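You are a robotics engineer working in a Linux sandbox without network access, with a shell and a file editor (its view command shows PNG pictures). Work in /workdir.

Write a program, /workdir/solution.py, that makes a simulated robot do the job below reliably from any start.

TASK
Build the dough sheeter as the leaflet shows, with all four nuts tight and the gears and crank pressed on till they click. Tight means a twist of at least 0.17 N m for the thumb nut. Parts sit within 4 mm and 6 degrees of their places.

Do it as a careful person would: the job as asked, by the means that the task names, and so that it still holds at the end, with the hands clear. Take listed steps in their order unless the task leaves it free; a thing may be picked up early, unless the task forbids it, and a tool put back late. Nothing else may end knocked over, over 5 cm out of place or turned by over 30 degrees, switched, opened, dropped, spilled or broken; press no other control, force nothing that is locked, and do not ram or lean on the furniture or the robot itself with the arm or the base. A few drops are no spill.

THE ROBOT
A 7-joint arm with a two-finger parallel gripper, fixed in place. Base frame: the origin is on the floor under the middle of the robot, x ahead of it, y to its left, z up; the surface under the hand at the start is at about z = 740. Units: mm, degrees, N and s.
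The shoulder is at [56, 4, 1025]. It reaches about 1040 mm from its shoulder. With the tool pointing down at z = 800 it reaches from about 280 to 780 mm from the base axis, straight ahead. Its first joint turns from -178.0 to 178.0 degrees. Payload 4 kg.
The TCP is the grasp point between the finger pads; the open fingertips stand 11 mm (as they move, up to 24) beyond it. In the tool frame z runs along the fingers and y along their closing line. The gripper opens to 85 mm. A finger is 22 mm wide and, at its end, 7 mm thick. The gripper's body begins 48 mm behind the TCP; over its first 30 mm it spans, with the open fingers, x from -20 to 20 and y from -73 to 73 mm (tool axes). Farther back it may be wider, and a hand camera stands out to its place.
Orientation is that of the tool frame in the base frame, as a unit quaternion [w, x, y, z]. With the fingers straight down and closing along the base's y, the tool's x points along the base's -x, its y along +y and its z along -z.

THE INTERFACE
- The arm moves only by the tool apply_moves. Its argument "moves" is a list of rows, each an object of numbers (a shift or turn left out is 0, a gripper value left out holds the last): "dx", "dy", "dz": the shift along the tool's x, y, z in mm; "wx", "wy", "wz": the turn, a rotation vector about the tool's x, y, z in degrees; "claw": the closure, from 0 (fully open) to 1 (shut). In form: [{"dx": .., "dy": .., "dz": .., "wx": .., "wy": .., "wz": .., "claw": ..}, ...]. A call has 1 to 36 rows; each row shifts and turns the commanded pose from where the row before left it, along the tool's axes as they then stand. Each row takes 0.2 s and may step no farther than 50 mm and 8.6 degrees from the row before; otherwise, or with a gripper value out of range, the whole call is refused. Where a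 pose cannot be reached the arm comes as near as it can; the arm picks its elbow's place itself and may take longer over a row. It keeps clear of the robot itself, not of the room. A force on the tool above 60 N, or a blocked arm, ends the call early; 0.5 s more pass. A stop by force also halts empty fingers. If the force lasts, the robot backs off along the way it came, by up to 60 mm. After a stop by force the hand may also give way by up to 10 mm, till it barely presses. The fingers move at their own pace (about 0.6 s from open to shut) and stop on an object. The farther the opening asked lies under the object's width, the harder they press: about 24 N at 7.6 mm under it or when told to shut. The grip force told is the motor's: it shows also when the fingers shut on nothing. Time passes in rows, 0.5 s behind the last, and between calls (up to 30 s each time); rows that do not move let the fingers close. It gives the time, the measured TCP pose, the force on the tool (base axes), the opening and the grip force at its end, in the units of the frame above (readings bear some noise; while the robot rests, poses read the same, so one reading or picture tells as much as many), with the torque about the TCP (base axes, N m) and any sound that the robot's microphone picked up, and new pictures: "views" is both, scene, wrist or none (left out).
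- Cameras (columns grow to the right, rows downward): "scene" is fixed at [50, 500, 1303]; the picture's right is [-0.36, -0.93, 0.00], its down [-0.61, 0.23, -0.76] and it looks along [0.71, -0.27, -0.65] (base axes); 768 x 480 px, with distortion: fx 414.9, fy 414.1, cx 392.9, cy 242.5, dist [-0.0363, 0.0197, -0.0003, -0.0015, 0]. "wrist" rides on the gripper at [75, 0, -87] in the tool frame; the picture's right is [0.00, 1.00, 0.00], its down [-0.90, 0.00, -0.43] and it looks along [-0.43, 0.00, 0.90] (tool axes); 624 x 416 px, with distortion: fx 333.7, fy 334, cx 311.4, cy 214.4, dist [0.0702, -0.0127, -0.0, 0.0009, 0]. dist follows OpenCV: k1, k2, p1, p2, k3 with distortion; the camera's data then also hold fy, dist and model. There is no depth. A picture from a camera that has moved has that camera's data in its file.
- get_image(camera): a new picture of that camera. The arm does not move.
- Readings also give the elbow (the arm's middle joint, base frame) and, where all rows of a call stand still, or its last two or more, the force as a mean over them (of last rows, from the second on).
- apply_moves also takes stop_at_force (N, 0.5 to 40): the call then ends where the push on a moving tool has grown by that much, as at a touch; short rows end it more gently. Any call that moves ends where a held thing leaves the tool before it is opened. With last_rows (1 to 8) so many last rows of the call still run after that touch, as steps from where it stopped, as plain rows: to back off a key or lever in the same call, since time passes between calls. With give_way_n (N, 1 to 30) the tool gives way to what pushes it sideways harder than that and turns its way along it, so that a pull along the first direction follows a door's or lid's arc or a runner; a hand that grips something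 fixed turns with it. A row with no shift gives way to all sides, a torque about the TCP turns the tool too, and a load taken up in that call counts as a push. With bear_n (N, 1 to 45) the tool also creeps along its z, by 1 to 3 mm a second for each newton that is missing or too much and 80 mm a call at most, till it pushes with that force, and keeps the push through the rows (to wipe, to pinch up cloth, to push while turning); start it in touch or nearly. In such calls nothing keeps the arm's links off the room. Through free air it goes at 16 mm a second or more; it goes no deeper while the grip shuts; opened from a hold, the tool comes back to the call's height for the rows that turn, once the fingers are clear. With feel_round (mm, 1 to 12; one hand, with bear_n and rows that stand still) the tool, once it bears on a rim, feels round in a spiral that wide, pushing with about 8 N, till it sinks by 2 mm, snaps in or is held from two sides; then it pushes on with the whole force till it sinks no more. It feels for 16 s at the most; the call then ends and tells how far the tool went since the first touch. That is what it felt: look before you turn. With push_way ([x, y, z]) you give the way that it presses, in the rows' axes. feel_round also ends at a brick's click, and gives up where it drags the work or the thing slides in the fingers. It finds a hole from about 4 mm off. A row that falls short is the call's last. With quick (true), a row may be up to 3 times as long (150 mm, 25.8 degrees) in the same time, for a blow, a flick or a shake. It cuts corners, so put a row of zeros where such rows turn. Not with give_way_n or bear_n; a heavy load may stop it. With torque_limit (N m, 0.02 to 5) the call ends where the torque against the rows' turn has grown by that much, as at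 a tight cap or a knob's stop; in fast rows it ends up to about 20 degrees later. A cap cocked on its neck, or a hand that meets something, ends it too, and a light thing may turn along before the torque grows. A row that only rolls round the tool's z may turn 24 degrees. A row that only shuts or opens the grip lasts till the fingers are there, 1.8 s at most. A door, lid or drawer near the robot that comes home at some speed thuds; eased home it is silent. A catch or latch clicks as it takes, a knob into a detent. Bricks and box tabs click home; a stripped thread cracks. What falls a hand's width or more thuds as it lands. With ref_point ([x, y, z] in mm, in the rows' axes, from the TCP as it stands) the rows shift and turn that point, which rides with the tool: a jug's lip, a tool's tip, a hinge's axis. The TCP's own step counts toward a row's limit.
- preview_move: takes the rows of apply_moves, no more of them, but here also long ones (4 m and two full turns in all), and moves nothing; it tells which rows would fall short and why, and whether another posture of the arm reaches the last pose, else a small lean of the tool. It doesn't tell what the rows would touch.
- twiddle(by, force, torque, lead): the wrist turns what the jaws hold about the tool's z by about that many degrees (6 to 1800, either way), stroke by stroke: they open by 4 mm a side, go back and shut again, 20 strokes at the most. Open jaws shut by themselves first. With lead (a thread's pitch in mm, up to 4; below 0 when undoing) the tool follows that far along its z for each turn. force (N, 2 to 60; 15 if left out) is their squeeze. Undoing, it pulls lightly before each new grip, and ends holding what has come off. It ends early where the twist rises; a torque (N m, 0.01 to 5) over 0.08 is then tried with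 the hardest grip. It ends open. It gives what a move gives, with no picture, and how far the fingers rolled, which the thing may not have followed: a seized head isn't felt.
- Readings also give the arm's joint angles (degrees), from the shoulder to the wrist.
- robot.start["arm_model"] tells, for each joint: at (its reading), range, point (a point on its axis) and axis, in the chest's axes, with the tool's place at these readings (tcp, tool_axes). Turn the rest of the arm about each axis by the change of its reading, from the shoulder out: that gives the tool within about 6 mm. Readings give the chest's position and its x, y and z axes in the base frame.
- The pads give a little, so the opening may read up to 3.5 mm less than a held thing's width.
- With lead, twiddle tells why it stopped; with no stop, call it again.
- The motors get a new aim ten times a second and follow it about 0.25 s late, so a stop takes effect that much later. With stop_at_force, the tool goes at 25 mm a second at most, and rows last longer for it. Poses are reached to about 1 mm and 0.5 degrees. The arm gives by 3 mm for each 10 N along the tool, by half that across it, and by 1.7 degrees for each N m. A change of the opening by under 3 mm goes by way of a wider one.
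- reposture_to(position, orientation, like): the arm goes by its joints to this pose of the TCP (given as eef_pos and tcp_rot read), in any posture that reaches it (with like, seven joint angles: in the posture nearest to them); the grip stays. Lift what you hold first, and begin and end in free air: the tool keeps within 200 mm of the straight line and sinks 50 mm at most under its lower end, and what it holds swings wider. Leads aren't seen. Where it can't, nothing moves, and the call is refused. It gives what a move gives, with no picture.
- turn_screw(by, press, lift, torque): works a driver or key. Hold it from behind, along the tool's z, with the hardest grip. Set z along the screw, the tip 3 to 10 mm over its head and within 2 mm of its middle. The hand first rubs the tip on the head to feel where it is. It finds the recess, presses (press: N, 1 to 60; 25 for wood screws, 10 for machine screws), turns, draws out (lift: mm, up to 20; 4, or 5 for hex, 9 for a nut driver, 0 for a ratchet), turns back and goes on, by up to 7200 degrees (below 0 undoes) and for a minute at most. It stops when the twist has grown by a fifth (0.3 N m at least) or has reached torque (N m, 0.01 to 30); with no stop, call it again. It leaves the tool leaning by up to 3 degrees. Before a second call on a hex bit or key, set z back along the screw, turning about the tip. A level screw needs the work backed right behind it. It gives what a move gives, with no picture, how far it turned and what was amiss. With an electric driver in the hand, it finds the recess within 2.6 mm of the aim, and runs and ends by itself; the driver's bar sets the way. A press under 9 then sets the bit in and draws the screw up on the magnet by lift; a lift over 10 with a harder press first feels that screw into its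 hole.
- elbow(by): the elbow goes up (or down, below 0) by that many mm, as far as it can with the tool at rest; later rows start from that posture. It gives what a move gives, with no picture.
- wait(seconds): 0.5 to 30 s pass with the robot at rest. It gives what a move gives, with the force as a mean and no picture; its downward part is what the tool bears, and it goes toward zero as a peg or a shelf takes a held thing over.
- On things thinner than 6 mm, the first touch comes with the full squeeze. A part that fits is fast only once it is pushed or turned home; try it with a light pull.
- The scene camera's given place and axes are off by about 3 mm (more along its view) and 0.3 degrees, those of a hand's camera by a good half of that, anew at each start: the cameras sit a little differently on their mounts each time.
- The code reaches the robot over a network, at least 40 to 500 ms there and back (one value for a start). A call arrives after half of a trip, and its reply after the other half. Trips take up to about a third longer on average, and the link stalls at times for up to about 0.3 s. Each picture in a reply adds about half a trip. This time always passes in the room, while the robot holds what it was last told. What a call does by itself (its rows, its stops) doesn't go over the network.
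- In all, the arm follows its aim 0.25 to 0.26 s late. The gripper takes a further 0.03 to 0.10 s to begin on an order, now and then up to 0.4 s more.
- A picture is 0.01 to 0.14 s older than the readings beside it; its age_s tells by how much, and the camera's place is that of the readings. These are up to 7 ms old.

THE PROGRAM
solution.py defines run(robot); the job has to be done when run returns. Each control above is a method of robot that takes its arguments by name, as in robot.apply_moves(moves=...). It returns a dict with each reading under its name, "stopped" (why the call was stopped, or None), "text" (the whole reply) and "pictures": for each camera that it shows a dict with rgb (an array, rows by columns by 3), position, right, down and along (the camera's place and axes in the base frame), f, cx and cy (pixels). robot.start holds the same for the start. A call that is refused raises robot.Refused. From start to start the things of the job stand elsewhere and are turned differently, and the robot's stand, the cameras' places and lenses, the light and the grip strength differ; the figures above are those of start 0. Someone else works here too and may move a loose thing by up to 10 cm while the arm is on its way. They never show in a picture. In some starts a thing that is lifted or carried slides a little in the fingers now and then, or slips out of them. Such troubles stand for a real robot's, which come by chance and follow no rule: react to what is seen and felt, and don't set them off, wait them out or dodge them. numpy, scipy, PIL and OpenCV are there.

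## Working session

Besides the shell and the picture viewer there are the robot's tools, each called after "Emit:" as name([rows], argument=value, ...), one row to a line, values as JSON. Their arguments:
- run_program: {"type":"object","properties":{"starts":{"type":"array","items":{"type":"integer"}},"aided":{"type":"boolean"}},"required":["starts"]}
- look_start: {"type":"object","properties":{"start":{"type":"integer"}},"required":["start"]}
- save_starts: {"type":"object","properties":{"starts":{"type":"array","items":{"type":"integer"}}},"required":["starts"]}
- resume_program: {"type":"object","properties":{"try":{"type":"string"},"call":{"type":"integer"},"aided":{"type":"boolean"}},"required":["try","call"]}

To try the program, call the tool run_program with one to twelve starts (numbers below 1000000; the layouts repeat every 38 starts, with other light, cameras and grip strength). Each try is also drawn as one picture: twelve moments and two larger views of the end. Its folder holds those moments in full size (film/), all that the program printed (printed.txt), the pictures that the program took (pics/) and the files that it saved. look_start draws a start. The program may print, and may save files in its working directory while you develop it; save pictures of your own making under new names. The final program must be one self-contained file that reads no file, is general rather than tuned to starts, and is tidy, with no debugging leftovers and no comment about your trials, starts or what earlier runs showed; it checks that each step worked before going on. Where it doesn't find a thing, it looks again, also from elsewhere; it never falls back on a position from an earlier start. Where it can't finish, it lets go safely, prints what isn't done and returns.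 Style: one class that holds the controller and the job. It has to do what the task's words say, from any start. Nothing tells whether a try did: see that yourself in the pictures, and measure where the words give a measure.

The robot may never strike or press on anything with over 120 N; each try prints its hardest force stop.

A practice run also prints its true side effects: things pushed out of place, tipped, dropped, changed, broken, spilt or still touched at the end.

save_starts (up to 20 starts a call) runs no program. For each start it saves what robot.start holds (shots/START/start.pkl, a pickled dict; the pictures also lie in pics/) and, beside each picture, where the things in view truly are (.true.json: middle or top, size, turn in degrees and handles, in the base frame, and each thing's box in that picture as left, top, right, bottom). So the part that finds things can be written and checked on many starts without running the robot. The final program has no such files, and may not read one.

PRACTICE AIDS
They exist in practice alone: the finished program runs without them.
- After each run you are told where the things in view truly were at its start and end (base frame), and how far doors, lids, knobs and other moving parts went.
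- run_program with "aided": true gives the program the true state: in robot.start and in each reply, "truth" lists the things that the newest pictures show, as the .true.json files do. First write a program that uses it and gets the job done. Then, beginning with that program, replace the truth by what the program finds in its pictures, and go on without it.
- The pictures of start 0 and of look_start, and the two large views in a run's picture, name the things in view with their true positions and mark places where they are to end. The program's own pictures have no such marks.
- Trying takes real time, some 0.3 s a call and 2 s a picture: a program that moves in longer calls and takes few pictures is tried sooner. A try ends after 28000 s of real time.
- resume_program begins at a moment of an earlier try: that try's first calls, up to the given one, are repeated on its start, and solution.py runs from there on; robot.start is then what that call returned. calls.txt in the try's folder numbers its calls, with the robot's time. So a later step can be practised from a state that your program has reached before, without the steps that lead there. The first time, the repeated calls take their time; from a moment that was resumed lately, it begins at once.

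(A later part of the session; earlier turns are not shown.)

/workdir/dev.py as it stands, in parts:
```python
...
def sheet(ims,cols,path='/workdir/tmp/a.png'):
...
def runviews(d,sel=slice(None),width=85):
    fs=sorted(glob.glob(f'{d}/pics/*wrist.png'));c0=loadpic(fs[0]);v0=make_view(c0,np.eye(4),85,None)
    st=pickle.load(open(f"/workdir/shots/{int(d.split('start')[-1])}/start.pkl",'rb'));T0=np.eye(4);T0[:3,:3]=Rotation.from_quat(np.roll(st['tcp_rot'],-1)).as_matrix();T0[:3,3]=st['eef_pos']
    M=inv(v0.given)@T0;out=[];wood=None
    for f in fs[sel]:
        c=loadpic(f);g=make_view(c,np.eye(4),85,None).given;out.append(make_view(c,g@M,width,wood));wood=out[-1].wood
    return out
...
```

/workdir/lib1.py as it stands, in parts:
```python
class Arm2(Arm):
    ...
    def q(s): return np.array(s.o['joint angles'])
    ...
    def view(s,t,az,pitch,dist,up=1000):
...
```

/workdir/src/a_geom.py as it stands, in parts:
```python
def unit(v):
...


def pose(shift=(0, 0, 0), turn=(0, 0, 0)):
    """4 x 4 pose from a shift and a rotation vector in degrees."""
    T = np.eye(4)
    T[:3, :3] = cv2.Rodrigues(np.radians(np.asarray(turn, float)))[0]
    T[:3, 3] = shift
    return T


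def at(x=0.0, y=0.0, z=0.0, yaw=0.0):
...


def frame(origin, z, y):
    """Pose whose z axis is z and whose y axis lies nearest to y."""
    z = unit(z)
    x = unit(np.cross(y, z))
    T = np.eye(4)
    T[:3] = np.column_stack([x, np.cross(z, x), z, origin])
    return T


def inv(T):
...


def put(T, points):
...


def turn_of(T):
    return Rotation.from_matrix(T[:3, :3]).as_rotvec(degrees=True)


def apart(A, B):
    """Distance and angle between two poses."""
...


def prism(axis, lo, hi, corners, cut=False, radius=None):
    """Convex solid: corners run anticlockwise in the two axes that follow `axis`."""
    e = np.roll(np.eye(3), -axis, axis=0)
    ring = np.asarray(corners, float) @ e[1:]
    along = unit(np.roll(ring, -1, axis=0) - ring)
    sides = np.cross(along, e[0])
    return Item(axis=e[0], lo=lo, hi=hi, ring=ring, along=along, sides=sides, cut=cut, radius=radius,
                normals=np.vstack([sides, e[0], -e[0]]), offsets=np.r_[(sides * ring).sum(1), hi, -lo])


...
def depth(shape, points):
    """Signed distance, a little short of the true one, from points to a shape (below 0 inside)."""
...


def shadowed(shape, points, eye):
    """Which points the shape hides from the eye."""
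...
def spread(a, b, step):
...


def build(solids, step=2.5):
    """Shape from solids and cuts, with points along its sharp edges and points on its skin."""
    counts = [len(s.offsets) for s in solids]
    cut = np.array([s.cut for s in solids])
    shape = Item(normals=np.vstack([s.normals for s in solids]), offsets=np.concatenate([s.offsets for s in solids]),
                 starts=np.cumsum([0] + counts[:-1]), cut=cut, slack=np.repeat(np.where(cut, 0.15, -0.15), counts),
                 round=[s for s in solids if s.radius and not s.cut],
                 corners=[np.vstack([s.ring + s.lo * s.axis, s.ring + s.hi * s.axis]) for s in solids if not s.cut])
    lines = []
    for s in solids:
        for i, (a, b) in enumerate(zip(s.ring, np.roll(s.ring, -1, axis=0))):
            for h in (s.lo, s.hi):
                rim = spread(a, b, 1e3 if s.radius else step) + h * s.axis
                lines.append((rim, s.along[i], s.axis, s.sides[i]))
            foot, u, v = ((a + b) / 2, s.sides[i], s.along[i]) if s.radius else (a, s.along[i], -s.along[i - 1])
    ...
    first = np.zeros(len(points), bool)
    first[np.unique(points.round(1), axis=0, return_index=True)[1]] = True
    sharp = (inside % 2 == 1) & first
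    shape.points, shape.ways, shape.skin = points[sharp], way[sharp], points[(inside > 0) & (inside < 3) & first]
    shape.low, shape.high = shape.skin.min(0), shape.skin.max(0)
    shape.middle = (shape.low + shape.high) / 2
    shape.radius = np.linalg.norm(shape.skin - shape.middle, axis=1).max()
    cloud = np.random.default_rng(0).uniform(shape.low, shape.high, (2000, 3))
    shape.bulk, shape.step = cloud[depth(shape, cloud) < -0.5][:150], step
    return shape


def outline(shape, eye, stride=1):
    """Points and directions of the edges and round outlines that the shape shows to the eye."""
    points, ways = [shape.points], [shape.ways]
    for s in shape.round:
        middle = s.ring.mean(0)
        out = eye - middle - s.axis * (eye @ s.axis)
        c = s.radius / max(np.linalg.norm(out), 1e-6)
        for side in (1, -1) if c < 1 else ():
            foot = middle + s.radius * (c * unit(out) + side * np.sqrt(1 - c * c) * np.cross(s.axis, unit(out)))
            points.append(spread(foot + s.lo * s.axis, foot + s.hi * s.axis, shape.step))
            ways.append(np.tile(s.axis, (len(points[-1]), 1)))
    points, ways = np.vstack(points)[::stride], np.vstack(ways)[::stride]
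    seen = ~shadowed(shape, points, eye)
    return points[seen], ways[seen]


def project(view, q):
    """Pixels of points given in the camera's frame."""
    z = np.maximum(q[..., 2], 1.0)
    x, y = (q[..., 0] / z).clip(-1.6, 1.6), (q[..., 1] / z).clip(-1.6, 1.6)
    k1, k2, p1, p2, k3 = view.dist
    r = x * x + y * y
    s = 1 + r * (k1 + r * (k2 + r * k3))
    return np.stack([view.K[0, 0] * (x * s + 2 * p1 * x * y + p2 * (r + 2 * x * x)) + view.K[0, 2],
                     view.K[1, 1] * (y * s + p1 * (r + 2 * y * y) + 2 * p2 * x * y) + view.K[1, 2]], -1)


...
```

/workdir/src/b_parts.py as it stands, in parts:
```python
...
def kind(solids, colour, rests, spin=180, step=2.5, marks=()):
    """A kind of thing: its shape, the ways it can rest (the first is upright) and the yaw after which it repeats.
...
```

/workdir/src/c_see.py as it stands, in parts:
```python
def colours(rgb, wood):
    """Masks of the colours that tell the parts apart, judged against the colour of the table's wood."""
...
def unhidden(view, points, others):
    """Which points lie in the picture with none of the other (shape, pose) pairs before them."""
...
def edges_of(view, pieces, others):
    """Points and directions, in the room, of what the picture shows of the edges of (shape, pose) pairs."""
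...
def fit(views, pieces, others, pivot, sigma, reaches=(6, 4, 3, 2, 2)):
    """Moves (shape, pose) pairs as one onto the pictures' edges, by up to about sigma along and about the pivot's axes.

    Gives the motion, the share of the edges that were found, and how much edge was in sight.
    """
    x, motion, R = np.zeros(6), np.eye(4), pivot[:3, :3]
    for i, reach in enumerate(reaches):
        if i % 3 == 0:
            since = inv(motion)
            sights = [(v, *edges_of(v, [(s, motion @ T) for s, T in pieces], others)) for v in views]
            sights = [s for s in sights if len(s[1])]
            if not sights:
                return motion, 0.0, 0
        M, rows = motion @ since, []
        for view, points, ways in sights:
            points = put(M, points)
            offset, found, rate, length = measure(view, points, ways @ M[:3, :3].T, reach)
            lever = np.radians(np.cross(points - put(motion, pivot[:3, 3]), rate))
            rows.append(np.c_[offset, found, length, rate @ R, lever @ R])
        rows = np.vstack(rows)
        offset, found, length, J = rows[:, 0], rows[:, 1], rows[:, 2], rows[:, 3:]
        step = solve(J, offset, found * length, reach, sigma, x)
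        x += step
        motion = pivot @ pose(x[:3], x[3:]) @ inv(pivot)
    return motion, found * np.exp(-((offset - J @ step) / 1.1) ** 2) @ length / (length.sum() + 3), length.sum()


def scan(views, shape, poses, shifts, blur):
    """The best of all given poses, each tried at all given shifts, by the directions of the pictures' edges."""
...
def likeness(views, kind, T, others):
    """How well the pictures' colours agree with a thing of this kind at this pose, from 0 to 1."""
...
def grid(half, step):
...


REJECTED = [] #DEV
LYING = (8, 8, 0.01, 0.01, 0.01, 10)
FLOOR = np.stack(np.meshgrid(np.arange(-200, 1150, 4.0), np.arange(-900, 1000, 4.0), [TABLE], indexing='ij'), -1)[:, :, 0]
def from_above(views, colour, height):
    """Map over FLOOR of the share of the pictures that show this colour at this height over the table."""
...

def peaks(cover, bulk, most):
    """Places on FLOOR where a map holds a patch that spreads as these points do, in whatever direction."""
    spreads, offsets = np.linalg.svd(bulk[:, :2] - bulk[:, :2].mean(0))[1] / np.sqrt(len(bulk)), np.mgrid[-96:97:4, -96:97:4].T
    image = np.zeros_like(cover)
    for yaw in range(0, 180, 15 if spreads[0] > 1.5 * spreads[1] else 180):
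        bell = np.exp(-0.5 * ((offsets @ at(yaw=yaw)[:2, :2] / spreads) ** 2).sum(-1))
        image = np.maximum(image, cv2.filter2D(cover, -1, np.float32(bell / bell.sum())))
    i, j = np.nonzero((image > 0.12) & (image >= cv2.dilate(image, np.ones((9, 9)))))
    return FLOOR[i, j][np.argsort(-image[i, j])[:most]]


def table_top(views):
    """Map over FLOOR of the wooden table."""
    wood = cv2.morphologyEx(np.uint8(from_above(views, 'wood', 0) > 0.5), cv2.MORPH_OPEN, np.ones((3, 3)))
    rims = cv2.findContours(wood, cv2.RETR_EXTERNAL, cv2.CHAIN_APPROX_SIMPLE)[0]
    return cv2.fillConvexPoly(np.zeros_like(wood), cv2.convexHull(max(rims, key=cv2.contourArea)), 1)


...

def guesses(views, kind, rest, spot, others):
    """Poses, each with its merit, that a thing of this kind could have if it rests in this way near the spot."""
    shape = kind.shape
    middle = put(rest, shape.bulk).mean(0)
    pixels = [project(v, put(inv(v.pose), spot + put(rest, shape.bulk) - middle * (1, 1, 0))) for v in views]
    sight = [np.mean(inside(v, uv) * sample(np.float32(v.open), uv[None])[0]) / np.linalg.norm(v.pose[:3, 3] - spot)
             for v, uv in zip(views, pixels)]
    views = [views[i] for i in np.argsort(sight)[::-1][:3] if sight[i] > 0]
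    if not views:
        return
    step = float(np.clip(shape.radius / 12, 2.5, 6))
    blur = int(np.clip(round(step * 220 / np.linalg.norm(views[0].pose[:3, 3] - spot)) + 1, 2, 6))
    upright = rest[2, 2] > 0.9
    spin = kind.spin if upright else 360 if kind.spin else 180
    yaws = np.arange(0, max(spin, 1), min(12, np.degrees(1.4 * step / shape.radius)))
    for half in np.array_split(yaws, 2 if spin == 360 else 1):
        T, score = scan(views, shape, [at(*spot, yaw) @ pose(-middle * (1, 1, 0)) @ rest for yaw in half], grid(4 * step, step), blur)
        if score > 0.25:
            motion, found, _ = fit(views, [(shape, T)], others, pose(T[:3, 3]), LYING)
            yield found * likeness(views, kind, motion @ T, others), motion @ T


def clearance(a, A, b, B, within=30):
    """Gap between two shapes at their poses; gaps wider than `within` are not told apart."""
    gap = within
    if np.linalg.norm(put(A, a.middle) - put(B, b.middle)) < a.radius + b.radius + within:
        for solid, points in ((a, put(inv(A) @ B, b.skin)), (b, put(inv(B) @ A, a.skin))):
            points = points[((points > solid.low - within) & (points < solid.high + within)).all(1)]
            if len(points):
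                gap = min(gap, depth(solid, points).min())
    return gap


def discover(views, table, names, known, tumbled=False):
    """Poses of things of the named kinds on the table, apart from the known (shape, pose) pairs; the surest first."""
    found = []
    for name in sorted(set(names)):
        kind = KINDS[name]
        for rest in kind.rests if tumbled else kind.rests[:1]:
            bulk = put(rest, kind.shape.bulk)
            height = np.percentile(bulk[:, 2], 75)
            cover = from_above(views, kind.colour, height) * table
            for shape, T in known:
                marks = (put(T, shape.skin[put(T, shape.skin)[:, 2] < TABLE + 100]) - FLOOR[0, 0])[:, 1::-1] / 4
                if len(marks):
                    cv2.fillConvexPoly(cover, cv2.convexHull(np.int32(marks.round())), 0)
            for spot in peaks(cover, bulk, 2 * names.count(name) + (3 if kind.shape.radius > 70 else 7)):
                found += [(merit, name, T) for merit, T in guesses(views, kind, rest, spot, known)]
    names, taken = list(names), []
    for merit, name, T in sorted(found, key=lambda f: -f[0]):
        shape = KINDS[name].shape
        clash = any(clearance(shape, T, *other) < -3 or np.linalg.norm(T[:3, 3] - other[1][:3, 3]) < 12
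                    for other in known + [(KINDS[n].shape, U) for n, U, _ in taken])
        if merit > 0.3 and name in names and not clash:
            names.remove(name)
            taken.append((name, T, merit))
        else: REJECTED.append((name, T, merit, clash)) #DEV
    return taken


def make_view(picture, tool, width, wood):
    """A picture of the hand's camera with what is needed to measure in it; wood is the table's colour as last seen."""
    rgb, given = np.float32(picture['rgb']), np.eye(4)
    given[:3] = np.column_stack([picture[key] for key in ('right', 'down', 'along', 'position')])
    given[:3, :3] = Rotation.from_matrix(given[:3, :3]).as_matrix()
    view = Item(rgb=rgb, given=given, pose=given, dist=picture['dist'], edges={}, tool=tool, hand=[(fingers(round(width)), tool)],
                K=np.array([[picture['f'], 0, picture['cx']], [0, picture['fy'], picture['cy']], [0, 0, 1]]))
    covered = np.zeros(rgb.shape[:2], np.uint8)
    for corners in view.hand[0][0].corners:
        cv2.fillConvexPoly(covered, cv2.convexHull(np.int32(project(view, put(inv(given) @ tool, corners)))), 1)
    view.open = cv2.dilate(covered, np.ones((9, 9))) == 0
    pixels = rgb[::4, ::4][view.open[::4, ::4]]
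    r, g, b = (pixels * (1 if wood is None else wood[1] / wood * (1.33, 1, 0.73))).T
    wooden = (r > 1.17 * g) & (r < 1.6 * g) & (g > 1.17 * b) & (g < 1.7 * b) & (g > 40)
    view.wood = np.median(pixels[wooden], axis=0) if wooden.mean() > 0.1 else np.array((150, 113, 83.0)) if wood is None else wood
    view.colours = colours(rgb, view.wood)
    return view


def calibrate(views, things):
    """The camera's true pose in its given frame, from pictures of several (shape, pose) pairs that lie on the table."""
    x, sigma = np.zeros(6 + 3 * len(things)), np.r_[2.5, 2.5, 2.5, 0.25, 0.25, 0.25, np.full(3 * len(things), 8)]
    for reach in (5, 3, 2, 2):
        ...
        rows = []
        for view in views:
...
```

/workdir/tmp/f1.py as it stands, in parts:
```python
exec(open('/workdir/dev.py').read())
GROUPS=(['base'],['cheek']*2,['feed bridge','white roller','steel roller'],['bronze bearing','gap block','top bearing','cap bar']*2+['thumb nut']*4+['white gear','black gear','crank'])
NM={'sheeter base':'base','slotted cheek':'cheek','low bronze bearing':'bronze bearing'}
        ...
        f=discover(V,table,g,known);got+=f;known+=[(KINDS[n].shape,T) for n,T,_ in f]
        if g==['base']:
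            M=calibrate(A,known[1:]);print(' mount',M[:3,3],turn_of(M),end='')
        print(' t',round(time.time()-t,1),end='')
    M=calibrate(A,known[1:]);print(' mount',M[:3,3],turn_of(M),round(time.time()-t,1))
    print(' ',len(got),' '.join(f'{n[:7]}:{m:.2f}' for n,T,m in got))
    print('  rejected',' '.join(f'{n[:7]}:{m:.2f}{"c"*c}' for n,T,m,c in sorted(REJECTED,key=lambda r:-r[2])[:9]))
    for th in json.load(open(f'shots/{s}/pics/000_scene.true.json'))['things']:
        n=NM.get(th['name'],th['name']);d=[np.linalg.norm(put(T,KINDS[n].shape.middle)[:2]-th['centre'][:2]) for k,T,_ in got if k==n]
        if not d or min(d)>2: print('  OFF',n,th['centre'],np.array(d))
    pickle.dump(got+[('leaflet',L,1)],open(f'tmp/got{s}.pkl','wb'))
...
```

View /workdir/tmp/a.png

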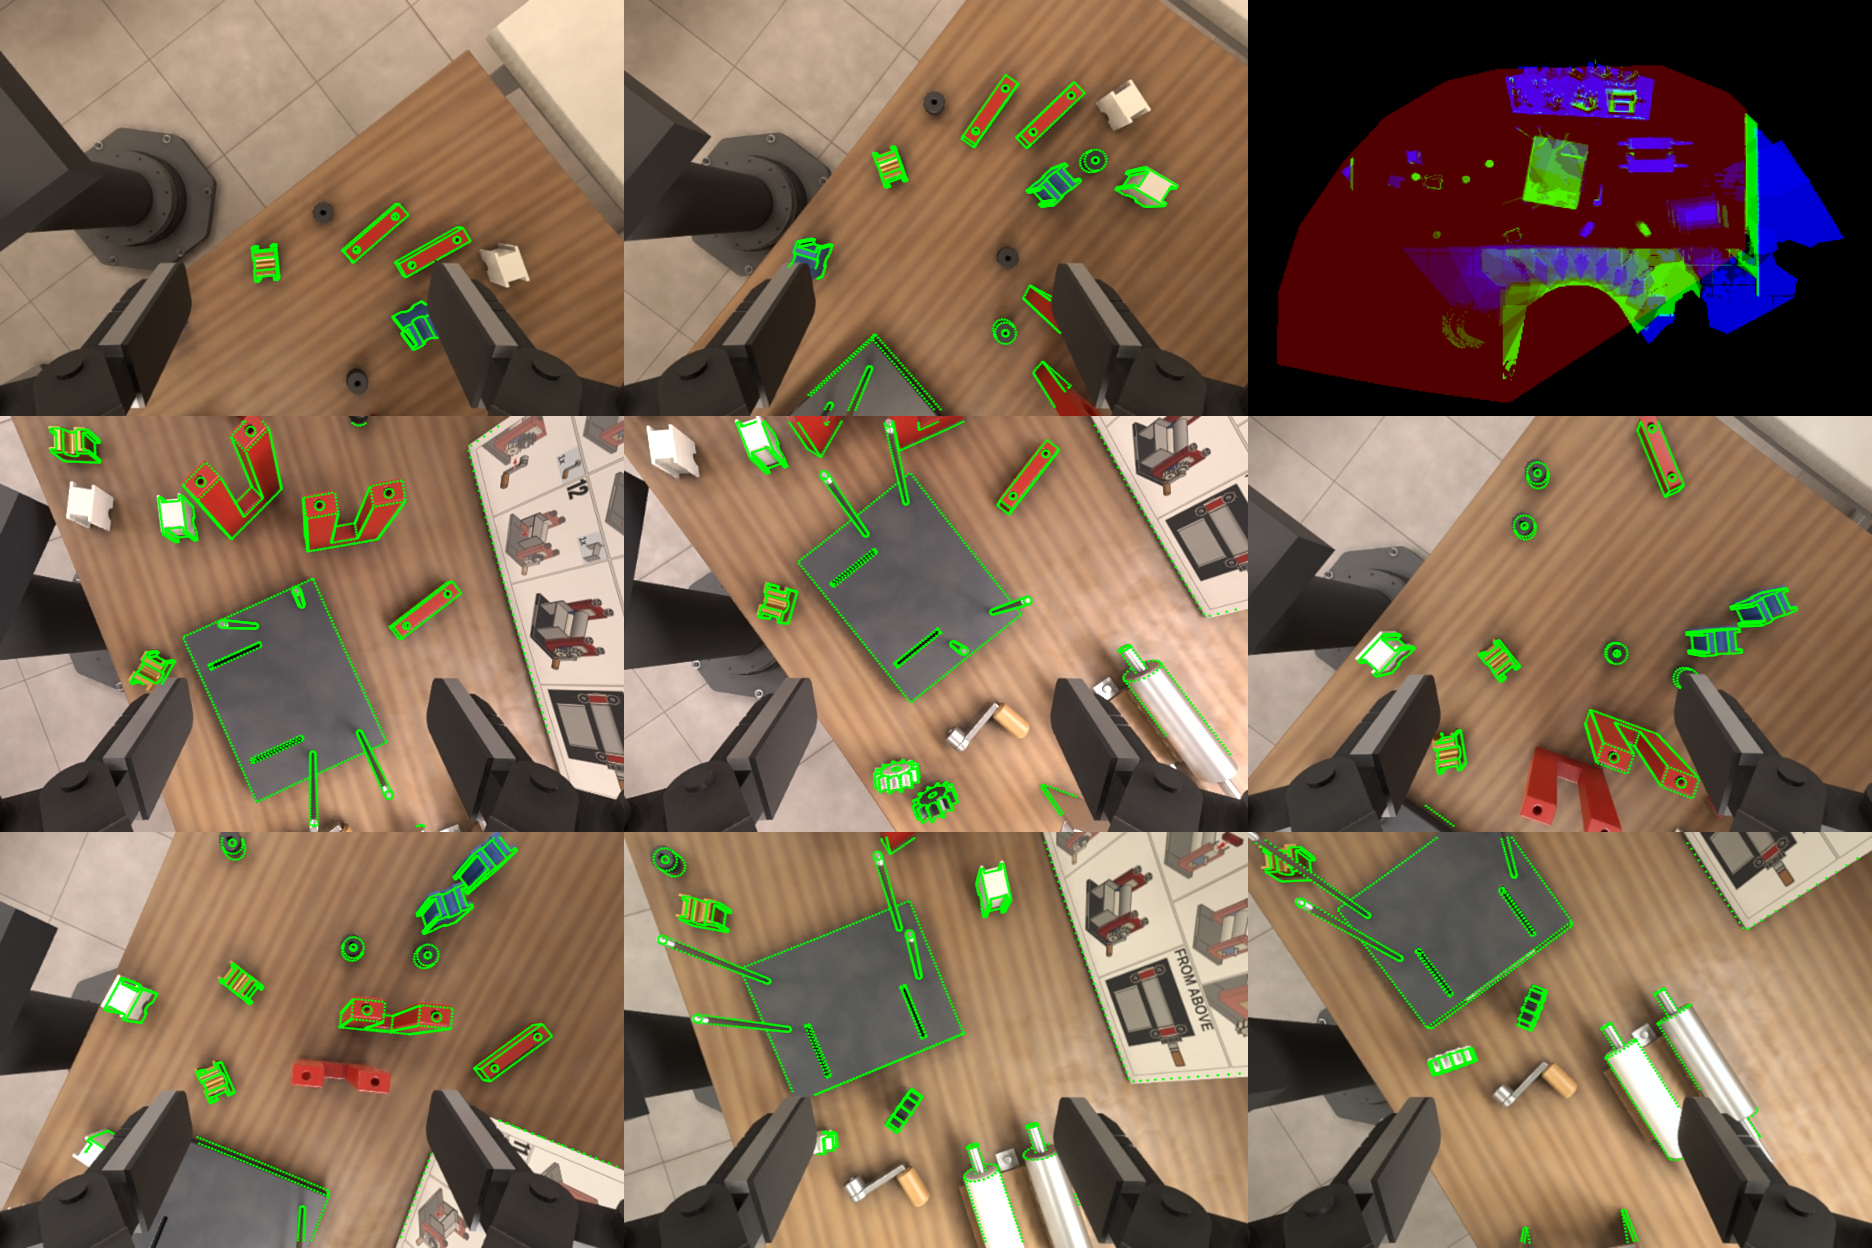

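```bash
cd /workdir && python3 - <<'E'
s=open('src/a_geom.py').read()
s=s.replace('''def pose(shift''','''def cross(a, b):
    return a[..., (1, 2, 0)] * b[..., (2, 0, 1)] - a[..., (2, 0, 1)] * b[..., (1, 2, 0)]


def pose(shift''',1)
i=s.index("def outline(");j=s.index("def project(")
s=s[:i]+'''def outline(shape, eye, stride=1):
    """Points and directions of the edges and round outlines that the shape shows to the eye."""
    centre, axis, radius = shape.rounds[:, :3], shape.rounds[:, 3:6], shape.rounds[:, 6:]
    out = eye - centre
    out -= axis * (out * axis).sum(1, keepdims=True)
    c = radius / np.maximum(np.linalg.norm(out, axis=1, keepdims=True), radius)
    rims = [centre + c * (c * out + side * np.sqrt(1 - c * c) * cross(axis, out)) for side in BOTH]
    points, ways = np.vstack([shape.points, *rims])[::stride], np.vstack([shape.ways, axis, axis])[::stride]
    seen = ~shadowed(shape, points, eye)
    return points[seen], ways[seen]


'''+s[j:]
s=s.replace("round=[s for s in solids if s.radius and not s.cut],","rounds=np.array([(*(p + s.ring.mean(0)), *s.axis, s.radius) for s in solids if s.radius and not s.cut\n                                  for p in spread(s.lo * s.axis, s.hi * s.axis, step)]).reshape(-1, 7),")
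s=s.replace("shape.bulk, shape.step = cloud[depth(shape, cloud) < -0.5][:150], step","shape.bulk = cloud[depth(shape, cloud) < -0.5][:300]")
s=s.replace("x = unit(np.cross(y, z))","x = unit(cross(np.asarray(y, float), z))").replace("np.cross(z, x)","cross(z, x)").replace("np.cross(along","cross(along")
open('src/a_geom.py','w').write(s)
s=open('src/c_see.py').read().replace('np.cross','cross')
i=s.index("def peaks(");j=s.index("def table_top(")
s=s[:i]+'''def peaks(cover, bulk, yaws, most):
    """Poses on the table at which the footprint of these points best matches a patch of a map over FLOOR."""
    left, top, width, height = cv2.boundingRect(np.uint8(cover > 0.2))
    if not width:
        return []
    window = np.s_[max(top - 8, 0):top + height + 8, max(left - 8, 0):left + width + 8]
    bins = np.arange(-0.5, 0.6 + 2 * (half := int(np.abs(bulk[:, :2]).max() * 1.3 / 4) + 8)) * 4 - 4 * half
    scores = []
    for yaw in yaws:
        foot = np.float32(np.histogram2d(*put(at(yaw=yaw), bulk)[:, :2].T, bins)[0] / len(bulk))
        scores.append(cv2.filter2D(cover[window], -1, cv2.GaussianBlur(foot, (0, 0), 0.7) - 0.7 * cv2.GaussianBlur(foot, (0, 0), 4)))
    best = np.max(scores, axis=0)
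    i, j = np.nonzero((best > 0.1) & (best >= cv2.dilate(best, np.ones((9, 9)))))
    return [at(*FLOOR[window][i[k], j[k]], yaws[np.argmax([s[i[k], j[k]] for s in scores])]) for k in np.argsort(-best[i, j])[:most]]


'''+s[j:]
i=s.index("def guesses(");j=s.index("def clearance(")
s=s[:i]+'''def guesses(views, kind, rest, spot, yaws, others):
    """Poses, each with its merit, that a thing could have if it rests in this way near the spot, turned by one of the yaws."""
    shape = kind.shape
    middle = pose(put(rest, shape.bulk).mean(0) * (1, 1, 0))
    sight = [unhidden(v, put(spot @ rest, shape.bulk[:40]), v.hand + others).mean() / apart(v.pose, spot)[0] for v in views]
    views = [views[i] for i in np.argsort(sight)[::-1][:3] if sight[i] > 0]
    step = float(np.clip(shape.radius / 14, 2.5, 5))
    for group in yaws if views else ():
        blur = int(np.clip(round(step * 220 / apart(views[0].pose, spot)[0]) + 1, 2, 6))
        T, score = scan(views, shape, [spot @ middle @ at(yaw=yaw) @ inv(middle) @ rest for yaw in group], grid(4 * step, step), blur)
        if score > 0.25:
            motion, found, _ = fit(views, [(shape, T)], others, pose(T[:3, 3]), LYING)
            yield found * likeness(views, kind, motion @ T, others), motion @ T


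'''+s[j:]
i=s.index("            bulk = put(rest, kind.shape.bulk)");j=s.index("    names, taken = list")
s=s[:i]+'''            bulk, spin = put(rest, kind.shape.bulk), kind.spin if abs(rest[2, 2]) > 0.9 else 360
            if kind.shape.radius > 37:
                yaws = [np.arange(-16, 17, 4) + turn for turn in range(0, spin, 180)]
            else:
                yaws = [np.arange(0, max(spin, 1), 9)]
            cover = from_above(views, kind.colour, np.percentile(bulk[:, 2], 75)) * free
            for spot in peaks(cover, bulk, np.arange(0, max(spin, 1), 12), 2 * names.count(name) + 6):
                found += [(merit, name, T) for merit, T in guesses(views, kind, rest, spot, yaws, known)]
'''+s[j:]
s=s.replace("    found = []\n    for name in sorted","    found, free = [], vacant(table, known)\n    for name in sorted")
s=s.replace("def discover(",'''def vacant(table, things):
    """The map of the table less the ground that (shape, pose) pairs stand on."""
    table = table.copy()
    for shape, T in things:
        cv2.fillConvexPoly(table, cv2.convexHull(np.int32(((put(T, shape.skin) - FLOOR[0, 0])[:, 1::-1] / 4).round())), 0)
    return table


def discover(''')
i=s.index("    pixels = rgb[::4");j=s.index("def calibrate(")
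s=s[:i]+'''    pixels = rgb[::4, ::4][view.open[::4, ::4]]
    wooden = pixels[like_wood(pixels, wood)]
    view.colours = colours(rgb, wood * (np.median(wooden[:, 1]) / wood[1] if len(wooden) > 500 else 1))
    return view


'''+s[j:]
s=s.replace('wood is the table\'s colour as last seen','wood is the table\'s colour')
s=s.replace("def make_view(",'''def like_wood(pixels, wood):
    r, g, b = ((pixels + 1) / wood).T
    return (abs(r / g - 1) < 0.07) & (abs(b / g - 1) < 0.1) & (g > 0.4)


def wood_colour(rgb):
    """Colour of the table, which is the strongest brown in a picture of it."""
    pixels = np.float32(rgb[::4, ::4]).reshape(-1, 3) + 1
    r, g, b = pixels.T
    brown = pixels[(r > 1.1 * g) & (r < 1.7 * g) & (g > 1.1 * b) & (g < 1.8 * b) & (g > 40)]
    wood = np.median(brown[np.argsort(brown[:, 2] / brown[:, 0])[:len(brown) // 2]], axis=0)
    for _ in range(2):
        wood = np.median(pixels[like_wood(pixels, wood)], axis=0)
    return wood


def make_view(''')
s=s.replace("(length.sum() + 3)","(length.sum() + 6)")
open('src/c_see.py','w').write(s)
s=open('dev.py').read()
s=s.replace("v0=make_view(c0,np.eye(4),85,None)","wood=wood_colour(c0['rgb']);v0=make_view(c0,np.eye(4),85,wood)").replace(";out=[];wood=None",";out=[]").replace("np.eye(4),85,None)","np.eye(4),85,wood)").replace(";wood=out[-1].wood","")
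open('dev.py','w').write(s)
s=open('tmp/f1.py').read()
s=s.replace("['white gear','black gear','crank'])","['white gear','black gear'],['crank'])").replace("min(d)>2","min(d)>5")
s=s.replace("print(' ',len(got),' '.join(f'{n[:7]}:{m:.2f}' for n,T,m in got))","print(' ',len(got),' '.join(f'{n[:7]}:{m:.2f}' for n,T,m in got if m<.6),'MISSING',[n for g in GROUPS for n in set(g) if g.count(n)>sum(k==n for k,_,_ in got)])").replace("for n,T,m,c in sorted(REJECTED,key=lambda r:-r[2])[:9]","for n,T,m,c in sorted(REJECTED,key=lambda r:-r[2])[:12] if not c")
s=s.replace("""        if g==['base']:
            M=calibrate(A,known[1:]);print(' mount',M[:3,3],turn_of(M),end='')""","""        if g==['base']: M=calibrate(A,known[1:])""")
open('tmp/f1.py','w').write(s)
E
export OMP_NUM_THREADS=1 OPENBLAS_NUM_THREADS=1; (python3 tmp/f1.py 0 2 5 11 13 14 > tmp/o1.txt 2>&1 &  python3 tmp/f1.py 26 29 31 35 12 4 > tmp/o2.txt 2>&1; wait); cat tmp/o1.txt tmp/o2.txt
```

```text
START 0 leaflet [747.39 110.49 740.  ] -92 0.68 2.2
 t 5.4 t 6.8 t 11.4 t 17.4 t 19.6 mount [ 1.09 -1.35  2.43] [ 0.05  0.16 -0.23] 22.8
  20 base:0.57 MISSING ['thumb nut']
  rejected crank:0.51 black g:0.35 cheek:0.35 base:0.32 base:0.32
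START 2 leaflet [758.14 -64.17 740.  ] -88 0.64 2.0
 t 4.1 t 5.0 t 9.4 t 14.9 t 16.9 mount [ 0.5  -0.1   2.61] [-0.26  0.05 -0.06] 20.3
  21 base:0.50 MISSING []
  rejected cap bar:0.73
  OFF cap bar [607.0, 286.0, 748.0] [ 73.69 141.04]
START 5 leaflet [731.8   11.55 740.  ] -87 0.59 1.9
 t 3.2 t 5.0 t 9.4 t 14.4 t 16.0 mount [0.38 2.45 1.27] [-0.17  0.3   0.11] 18.9
  21 base:0.54 feed br:0.56 white g:0.59 MISSING []
  rejected cheek:0.37 cheek:0.32 base:0.29 base:0.28 crank:0.28
START 11 leaflet [718.29 152.99 740.  ] -88 0.7 2.2
 t 4.2 t 5.4 t 9.4 t 14.5 t 16.0 mount [-0.81  0.34  2.48] [ 0.18  0.02 -0.16] 19.9
  21 base:0.57 white g:0.60 MISSING []
  rejected cap bar:0.63 crank:0.35 cheek:0.34 white g:0.31
START 13 leaflet [635.81 427.73 740.  ] -47 0.76 2.5
 t 4.6 t 5.6 t 9.0 t 14.0 t 15.7 mount [-0.23  0.4  -0.92] [ 0.08  0.01 -0.02] 18.4
  21  MISSING []
  rejected feed br:0.32
START 14 leaflet [669.8   62.24 740.  ] -85 0.73 1.8
 t 4.2 t 5.4 t 8.8 t 13.9 t 15.2 mount [-0.99  0.56  1.78] [ 0.16 -0.03  0.  ] 18.3
  21 base:0.57 feed br:0.58 steel r:0.58 thumb n:0.59 black g:0.58 MISSING []
  rejected crank:0.45 crank:0.45 top bea:0.44 white g:0.40 top bea:0.34 cheek:0.31
START 26 leaflet [784.55 -13.31 740.  ] -93 0.74 2.3
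 t 3.9 t 5.1 t 9.8 t 15.7 t 18.1 mount [1.16 1.11 2.08] [ 0.06 -0.04 -0.04] 21.5
  21 base:0.58 white g:0.60 MISSING []
  rejected 
START 29 leaflet [753.29 169.41 740.  ] -94 0.68 2.3
 t 4.9 t 6.2 t 11.2 t 17.0 t 18.7 mount [-1.26 -1.33 -0.47] [0.09 0.21 0.15] 22.0
  21 black g:0.60 white g:0.56 MISSING []
  rejected cap bar:0.54 cheek:0.37 base:0.33 base:0.33
START 31 leaflet [641.43 434.58 740.  ] -43 0.78 2.2
 t 5.0 t 6.5 t 9.9 t 14.8 t 16.3 mount [0.4  0.02 2.16] [-0.03  0.06  0.08] 19.2
  21 white r:0.43 MISSING []
  rejected cap bar:0.72 cap bar:0.58 steel r:0.56 cap bar:0.51 cheek:0.36 base:0.32
START 35 leaflet [751.17 321.74 740.  ] -50 0.74 2.3
 t 3.8 t 5.3 t 8.7 t 14.4 t 15.9 mount [0.77 1.28 0.74] [-0.05  0.09 -0.09] 19.6
  21 steel r:0.48 white g:0.60 MISSING []
  rejected top bea:0.66 cap bar:0.61 cap bar:0.56 white r:0.52 crank:0.42
START 12 leaflet [656.4 -11.5 740. ] -92 0.59 2.4
 t 4.4 t 5.7 t 9.1 t 13.7 t 14.8 mount [-1.84  0.58 -1.08] [-0.15  0.08 -0.28] 17.9
  21  MISSING []
  rejected cap bar:0.64 crank:0.44 base:0.41 base:0.41
START 4 leaflet [687.92  -7.68 740.  ] -87 0.87 1.8
 t 4.3 t 5.5 t 9.5 t 15.0 t 16.3 mount [ 0.43 -0.58 -3.03] [-0.05 -0.01 -0.03] 19.8
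  21  MISSING []
  rejected cap bar:0.73 top bea:0.37 cheek:0.32 base:0.29
```

```bash
cd /workdir && cat >> dev.py <<'E'
def closeup(v,pieces,others=(),size=360,half=None,col=(0,255,0),centre=None):
    sh,T=pieces[0];q=put(inv(v.pose)@T,sh.middle) if centre is None else put(inv(v.pose),centre);m=project(v,q);s=size/(2*(half or sh.radius*1.25)*v.K[0,0]/q[2])
    M=np.array([[s,0,size/2-s*m[0]],[0,s,size/2-s*m[1]]]);im=cv2.warpAffine(np.uint8(v.rgb),M,(size,size),flags=cv2.INTER_CUBIC)
    P,_=edges_of(v,list(pieces),list(others))
    for p in project(v,put(inv(v.pose),P))*s+M[:,2]: cv2.circle(im,(int(p[0]*16),int(p[1]*16)),14,col,-1,cv2.LINE_AA,4)
    return im
E
cat > tmp/t.py <<'E'
exec(open('/workdir/dev.py').read())
ims=[]
for s in(2,4,31):
    V=runviews(f'runs/009_start{s}',slice(1,12));got=pickle.load(open(f'tmp/got{s}.pkl','rb'));known=[(KINDS[n].shape,T) for n,T,_ in got if n in('base','cheek','leaflet')]
    f=discover(V,table_top(V),['cap bar']*4,known)
    for n,T,m in f:
        v=min(V,key=lambda v:apart(v.pose,T)[0]);ims.append(closeup(v,[(KINDS[n].shape,T)],known,300));print(s,m,T[:3,3])
sheet(ims,5)
E
python3 tmp/t.py | cut -c1-200
```

```text
2 0.7141545494954611 [697.65 179.53 748.  ]
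2 0.5567044073241132 [606.61 287.37 748.  ]
2 0.4334081317938739 [608.32 213.07 748.  ]
4 0.8316640165515844 [668.72 385.02 748.  ]
4 0.7099836911588244 [419.54 512.49 748.  ]
4 0.6325719128904769 [584.25 170.77 748.  ]
31 0.8464578218947125 [467.09 498.69 748.  ]
31 0.845615159948144 [435.56 649.29 748.  ]
31 0.4678190222721278 [356.85 509.8  748.  ]
```

View /workdir/tmp/a.png

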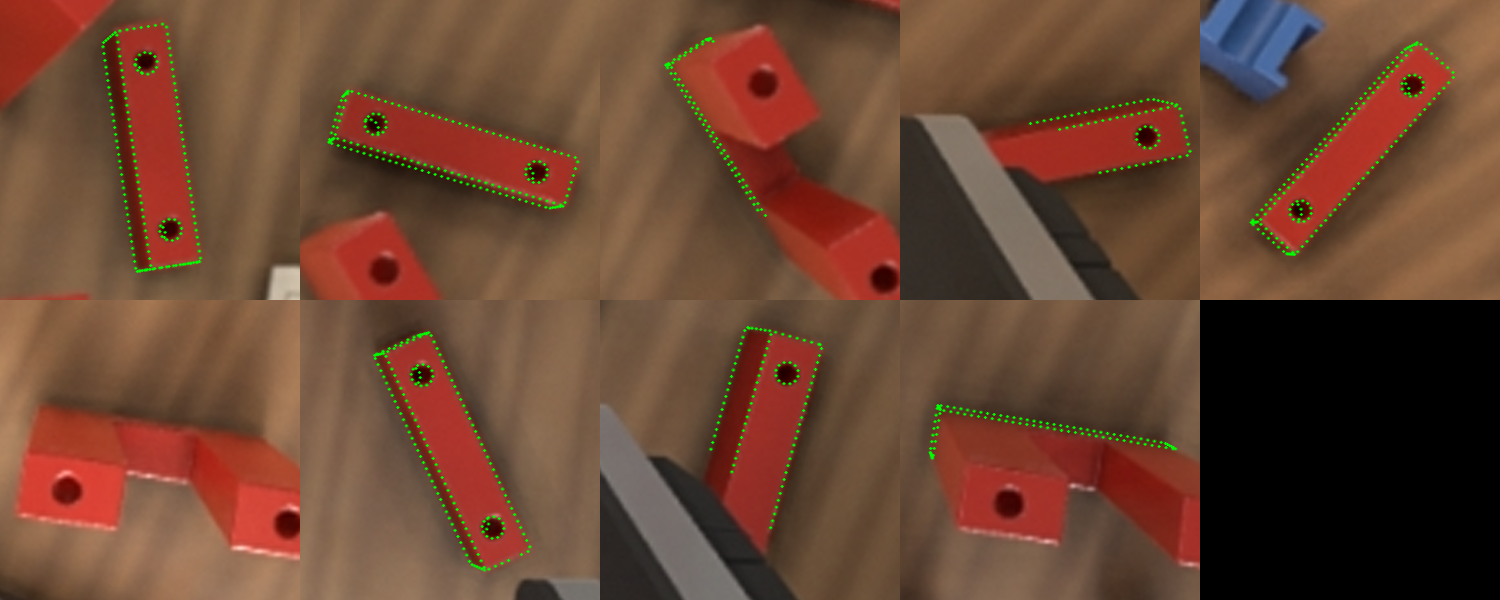

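```bash
cd /workdir && python3 - <<'E'
s=open('src/c_see.py').read()
s=s.replace("""        clash = any(clearance(shape, T, *other) < -3 or np.linalg.norm(T[:3, 3] - other[1][:3, 3]) < 12
                    for other in known + [(KINDS[n].shape, U) for n, U, _ in taken])""","""        clash = any((depth(other, put(inv(U) @ T, shape.bulk)) < 0).mean() > 0.08
                    for other, U in known + [(KINDS[n].shape, U) for n, U, _ in taken])""")
i=s.index("def clearance(");j=s.index("def vacant(")
s=s[:i]+s[j:]
open('src/c_see.py','w').write(s)
s=open('src/a_geom.py').read()
s=s.replace("def outline(",'''def clearance(movers, things, within):
    """Least gap between two lists of (shape, pose) pairs; gaps wider than `within` are not told apart."""
    gap = within
    for a, A in movers:
        skin = put(A, a.skin)
        low, high = skin.min(0) - within, skin.max(0) + within
        for b, B in things:
            middle, half = put(B, b.middle), np.abs(B[:3, :3]) @ (b.high - b.middle)
            if (middle + half < low).any() or (middle - half > high).any():
                continue
            for solid, points in ((a, put(inv(A) @ B, b.skin)), (b, put(inv(B), skin))):
                points = points[((points > solid.low - within) & (points < solid.high + within)).all(1)]
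                if len(points):
                    gap = min(gap, depth(solid, points).min())
    return gap


def outline(''')
s=s.replace("def prism(",'''def between(A, B, s):
    """The pose at share s of the straight way from A to B."""
    return pose(s * (B[:3, 3] - A[:3, 3])) @ A @ pose(turn=s * turn_of(inv(A) @ B))


def prism(''')
s=s.replace("return Rotation.from_matrix(T[:3, :3]).as_rotvec(degrees=True)","return Rotation.from_matrix(T[:3, :3]).as_rotvec(degrees=True)")
open('src/a_geom.py','w').write(s)
E
cat > tmp/t.py <<'E'
exec(open('/workdir/dev.py').read())
st=pickle.load(open('shots/8/start.pkl','rb'));m=st['arm_model'];print(np.array(m['point']),np.array(m['axis']),m['at'],m['tcp'],m['range'],st['chest position'])
print([k for k in st])
for s in(0,5,13,20,31):
    st=pickle.load(open(f'shots/{s}/start.pkl','rb'));m=st['arm_model'];P=np.array(m['point']);print(st['chest position'],P[0],P[1],np.linalg.norm(P[3]-P[1]),np.linalg.norm(P[5]-P[3]),np.linalg.norm(P[5]-m['tcp']),st['eef_pos'],st['joint angles'])
E
python3 tmp/t.py
```

```text
[[  60.     0.  -128.4]
 [  61.8   -5.1    0. ]
 [ 163.1   24.2  182.1]
 [ 264.3   65.2  362.1]
 [ 448.   -12.3  301.1]
 [ 540.5  -54.4  271.2]
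 [ 540.7  -54.3  103.8]] [[ 0.    0.    1.  ]
 [-0.34  0.94  0.  ]
 [-0.47 -0.17 -0.87]
 [ 0.3   0.89 -0.34]
 [-0.87  0.4   0.28]
 [ 0.42  0.91  0.  ]
 [-0.    0.    1.  ]] [19.58, 30.03, 42.2, 84.26, -20.52, 73.56, -155.38] [540.8, -54.3, -38.3] [[-175.0, 175.0], [-126.0, 126.0], [-175.0, 175.0], [2.0, 145.0], [-175.0, 175.0], [-117.0, 117.0], [-175.0, 175.0]] [-0.1, -0.1, 1024.7]
['stopped', 'text', 'time', 'eef_pos', 'tcp_rot', 'force', 'moment', 'gripper_width', 'finger_force', 'joint angles', 'elbow', 'chest position', 'chest axes', 'pictures', 'arm_model']
[0.1, -0.1, 1024.8] [  60.     0.  -128.4] [56.3  3.9  0. ] 420.8576125009502 314.39546752458125 309.50016155084637 [425.1, -67.5, 1067.5] [-137.1, -39.8, -77.5, 91.6, -39.0, 96.7, -122.2]
[-0.1, 0.1, 1025.0] [  60.     0.  -128.4] [61.6 -5.1  0. ] 420.76279540852937 314.44602080484344 309.50003231017604 [433.6, -79.4, 1092.4] [17.5, 10.2, 36.6, 88.3, -6.1, 83.5, -160.7]
[-0.2, -0.1, 1024.8] [  60.     0.  -128.4] [59.9 -5.4  0. ] 420.749486036525 314.448660356504 309.50008077543373 [427.9, 168.4, 1056.2] [-1.2, 16.5, -34.2, 88.2, 9.4, 78.1, 146.1]
[0.1, -0.0, 1024.8] [  60.     0.  -128.4] [59.9 -5.4  0. ] 420.77316929671264 314.5024483211538 309.50027463638867 [471.3, -217.1, 1059.7] [-1.5, 24.2, 41.6, 78.3, -15.9, 83.4, -137.6]
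[-0.1, -0.1, 1024.7] [  60.     0.  -128.4] [64.1 -3.5  0. ] 420.7161751109648 314.40644077372207 309.50008077543373 [282.3, 310.8, 1022.4] [49.7, 12.0, -5.5, 97.6, 1.2, 70.5, 124.5]
```

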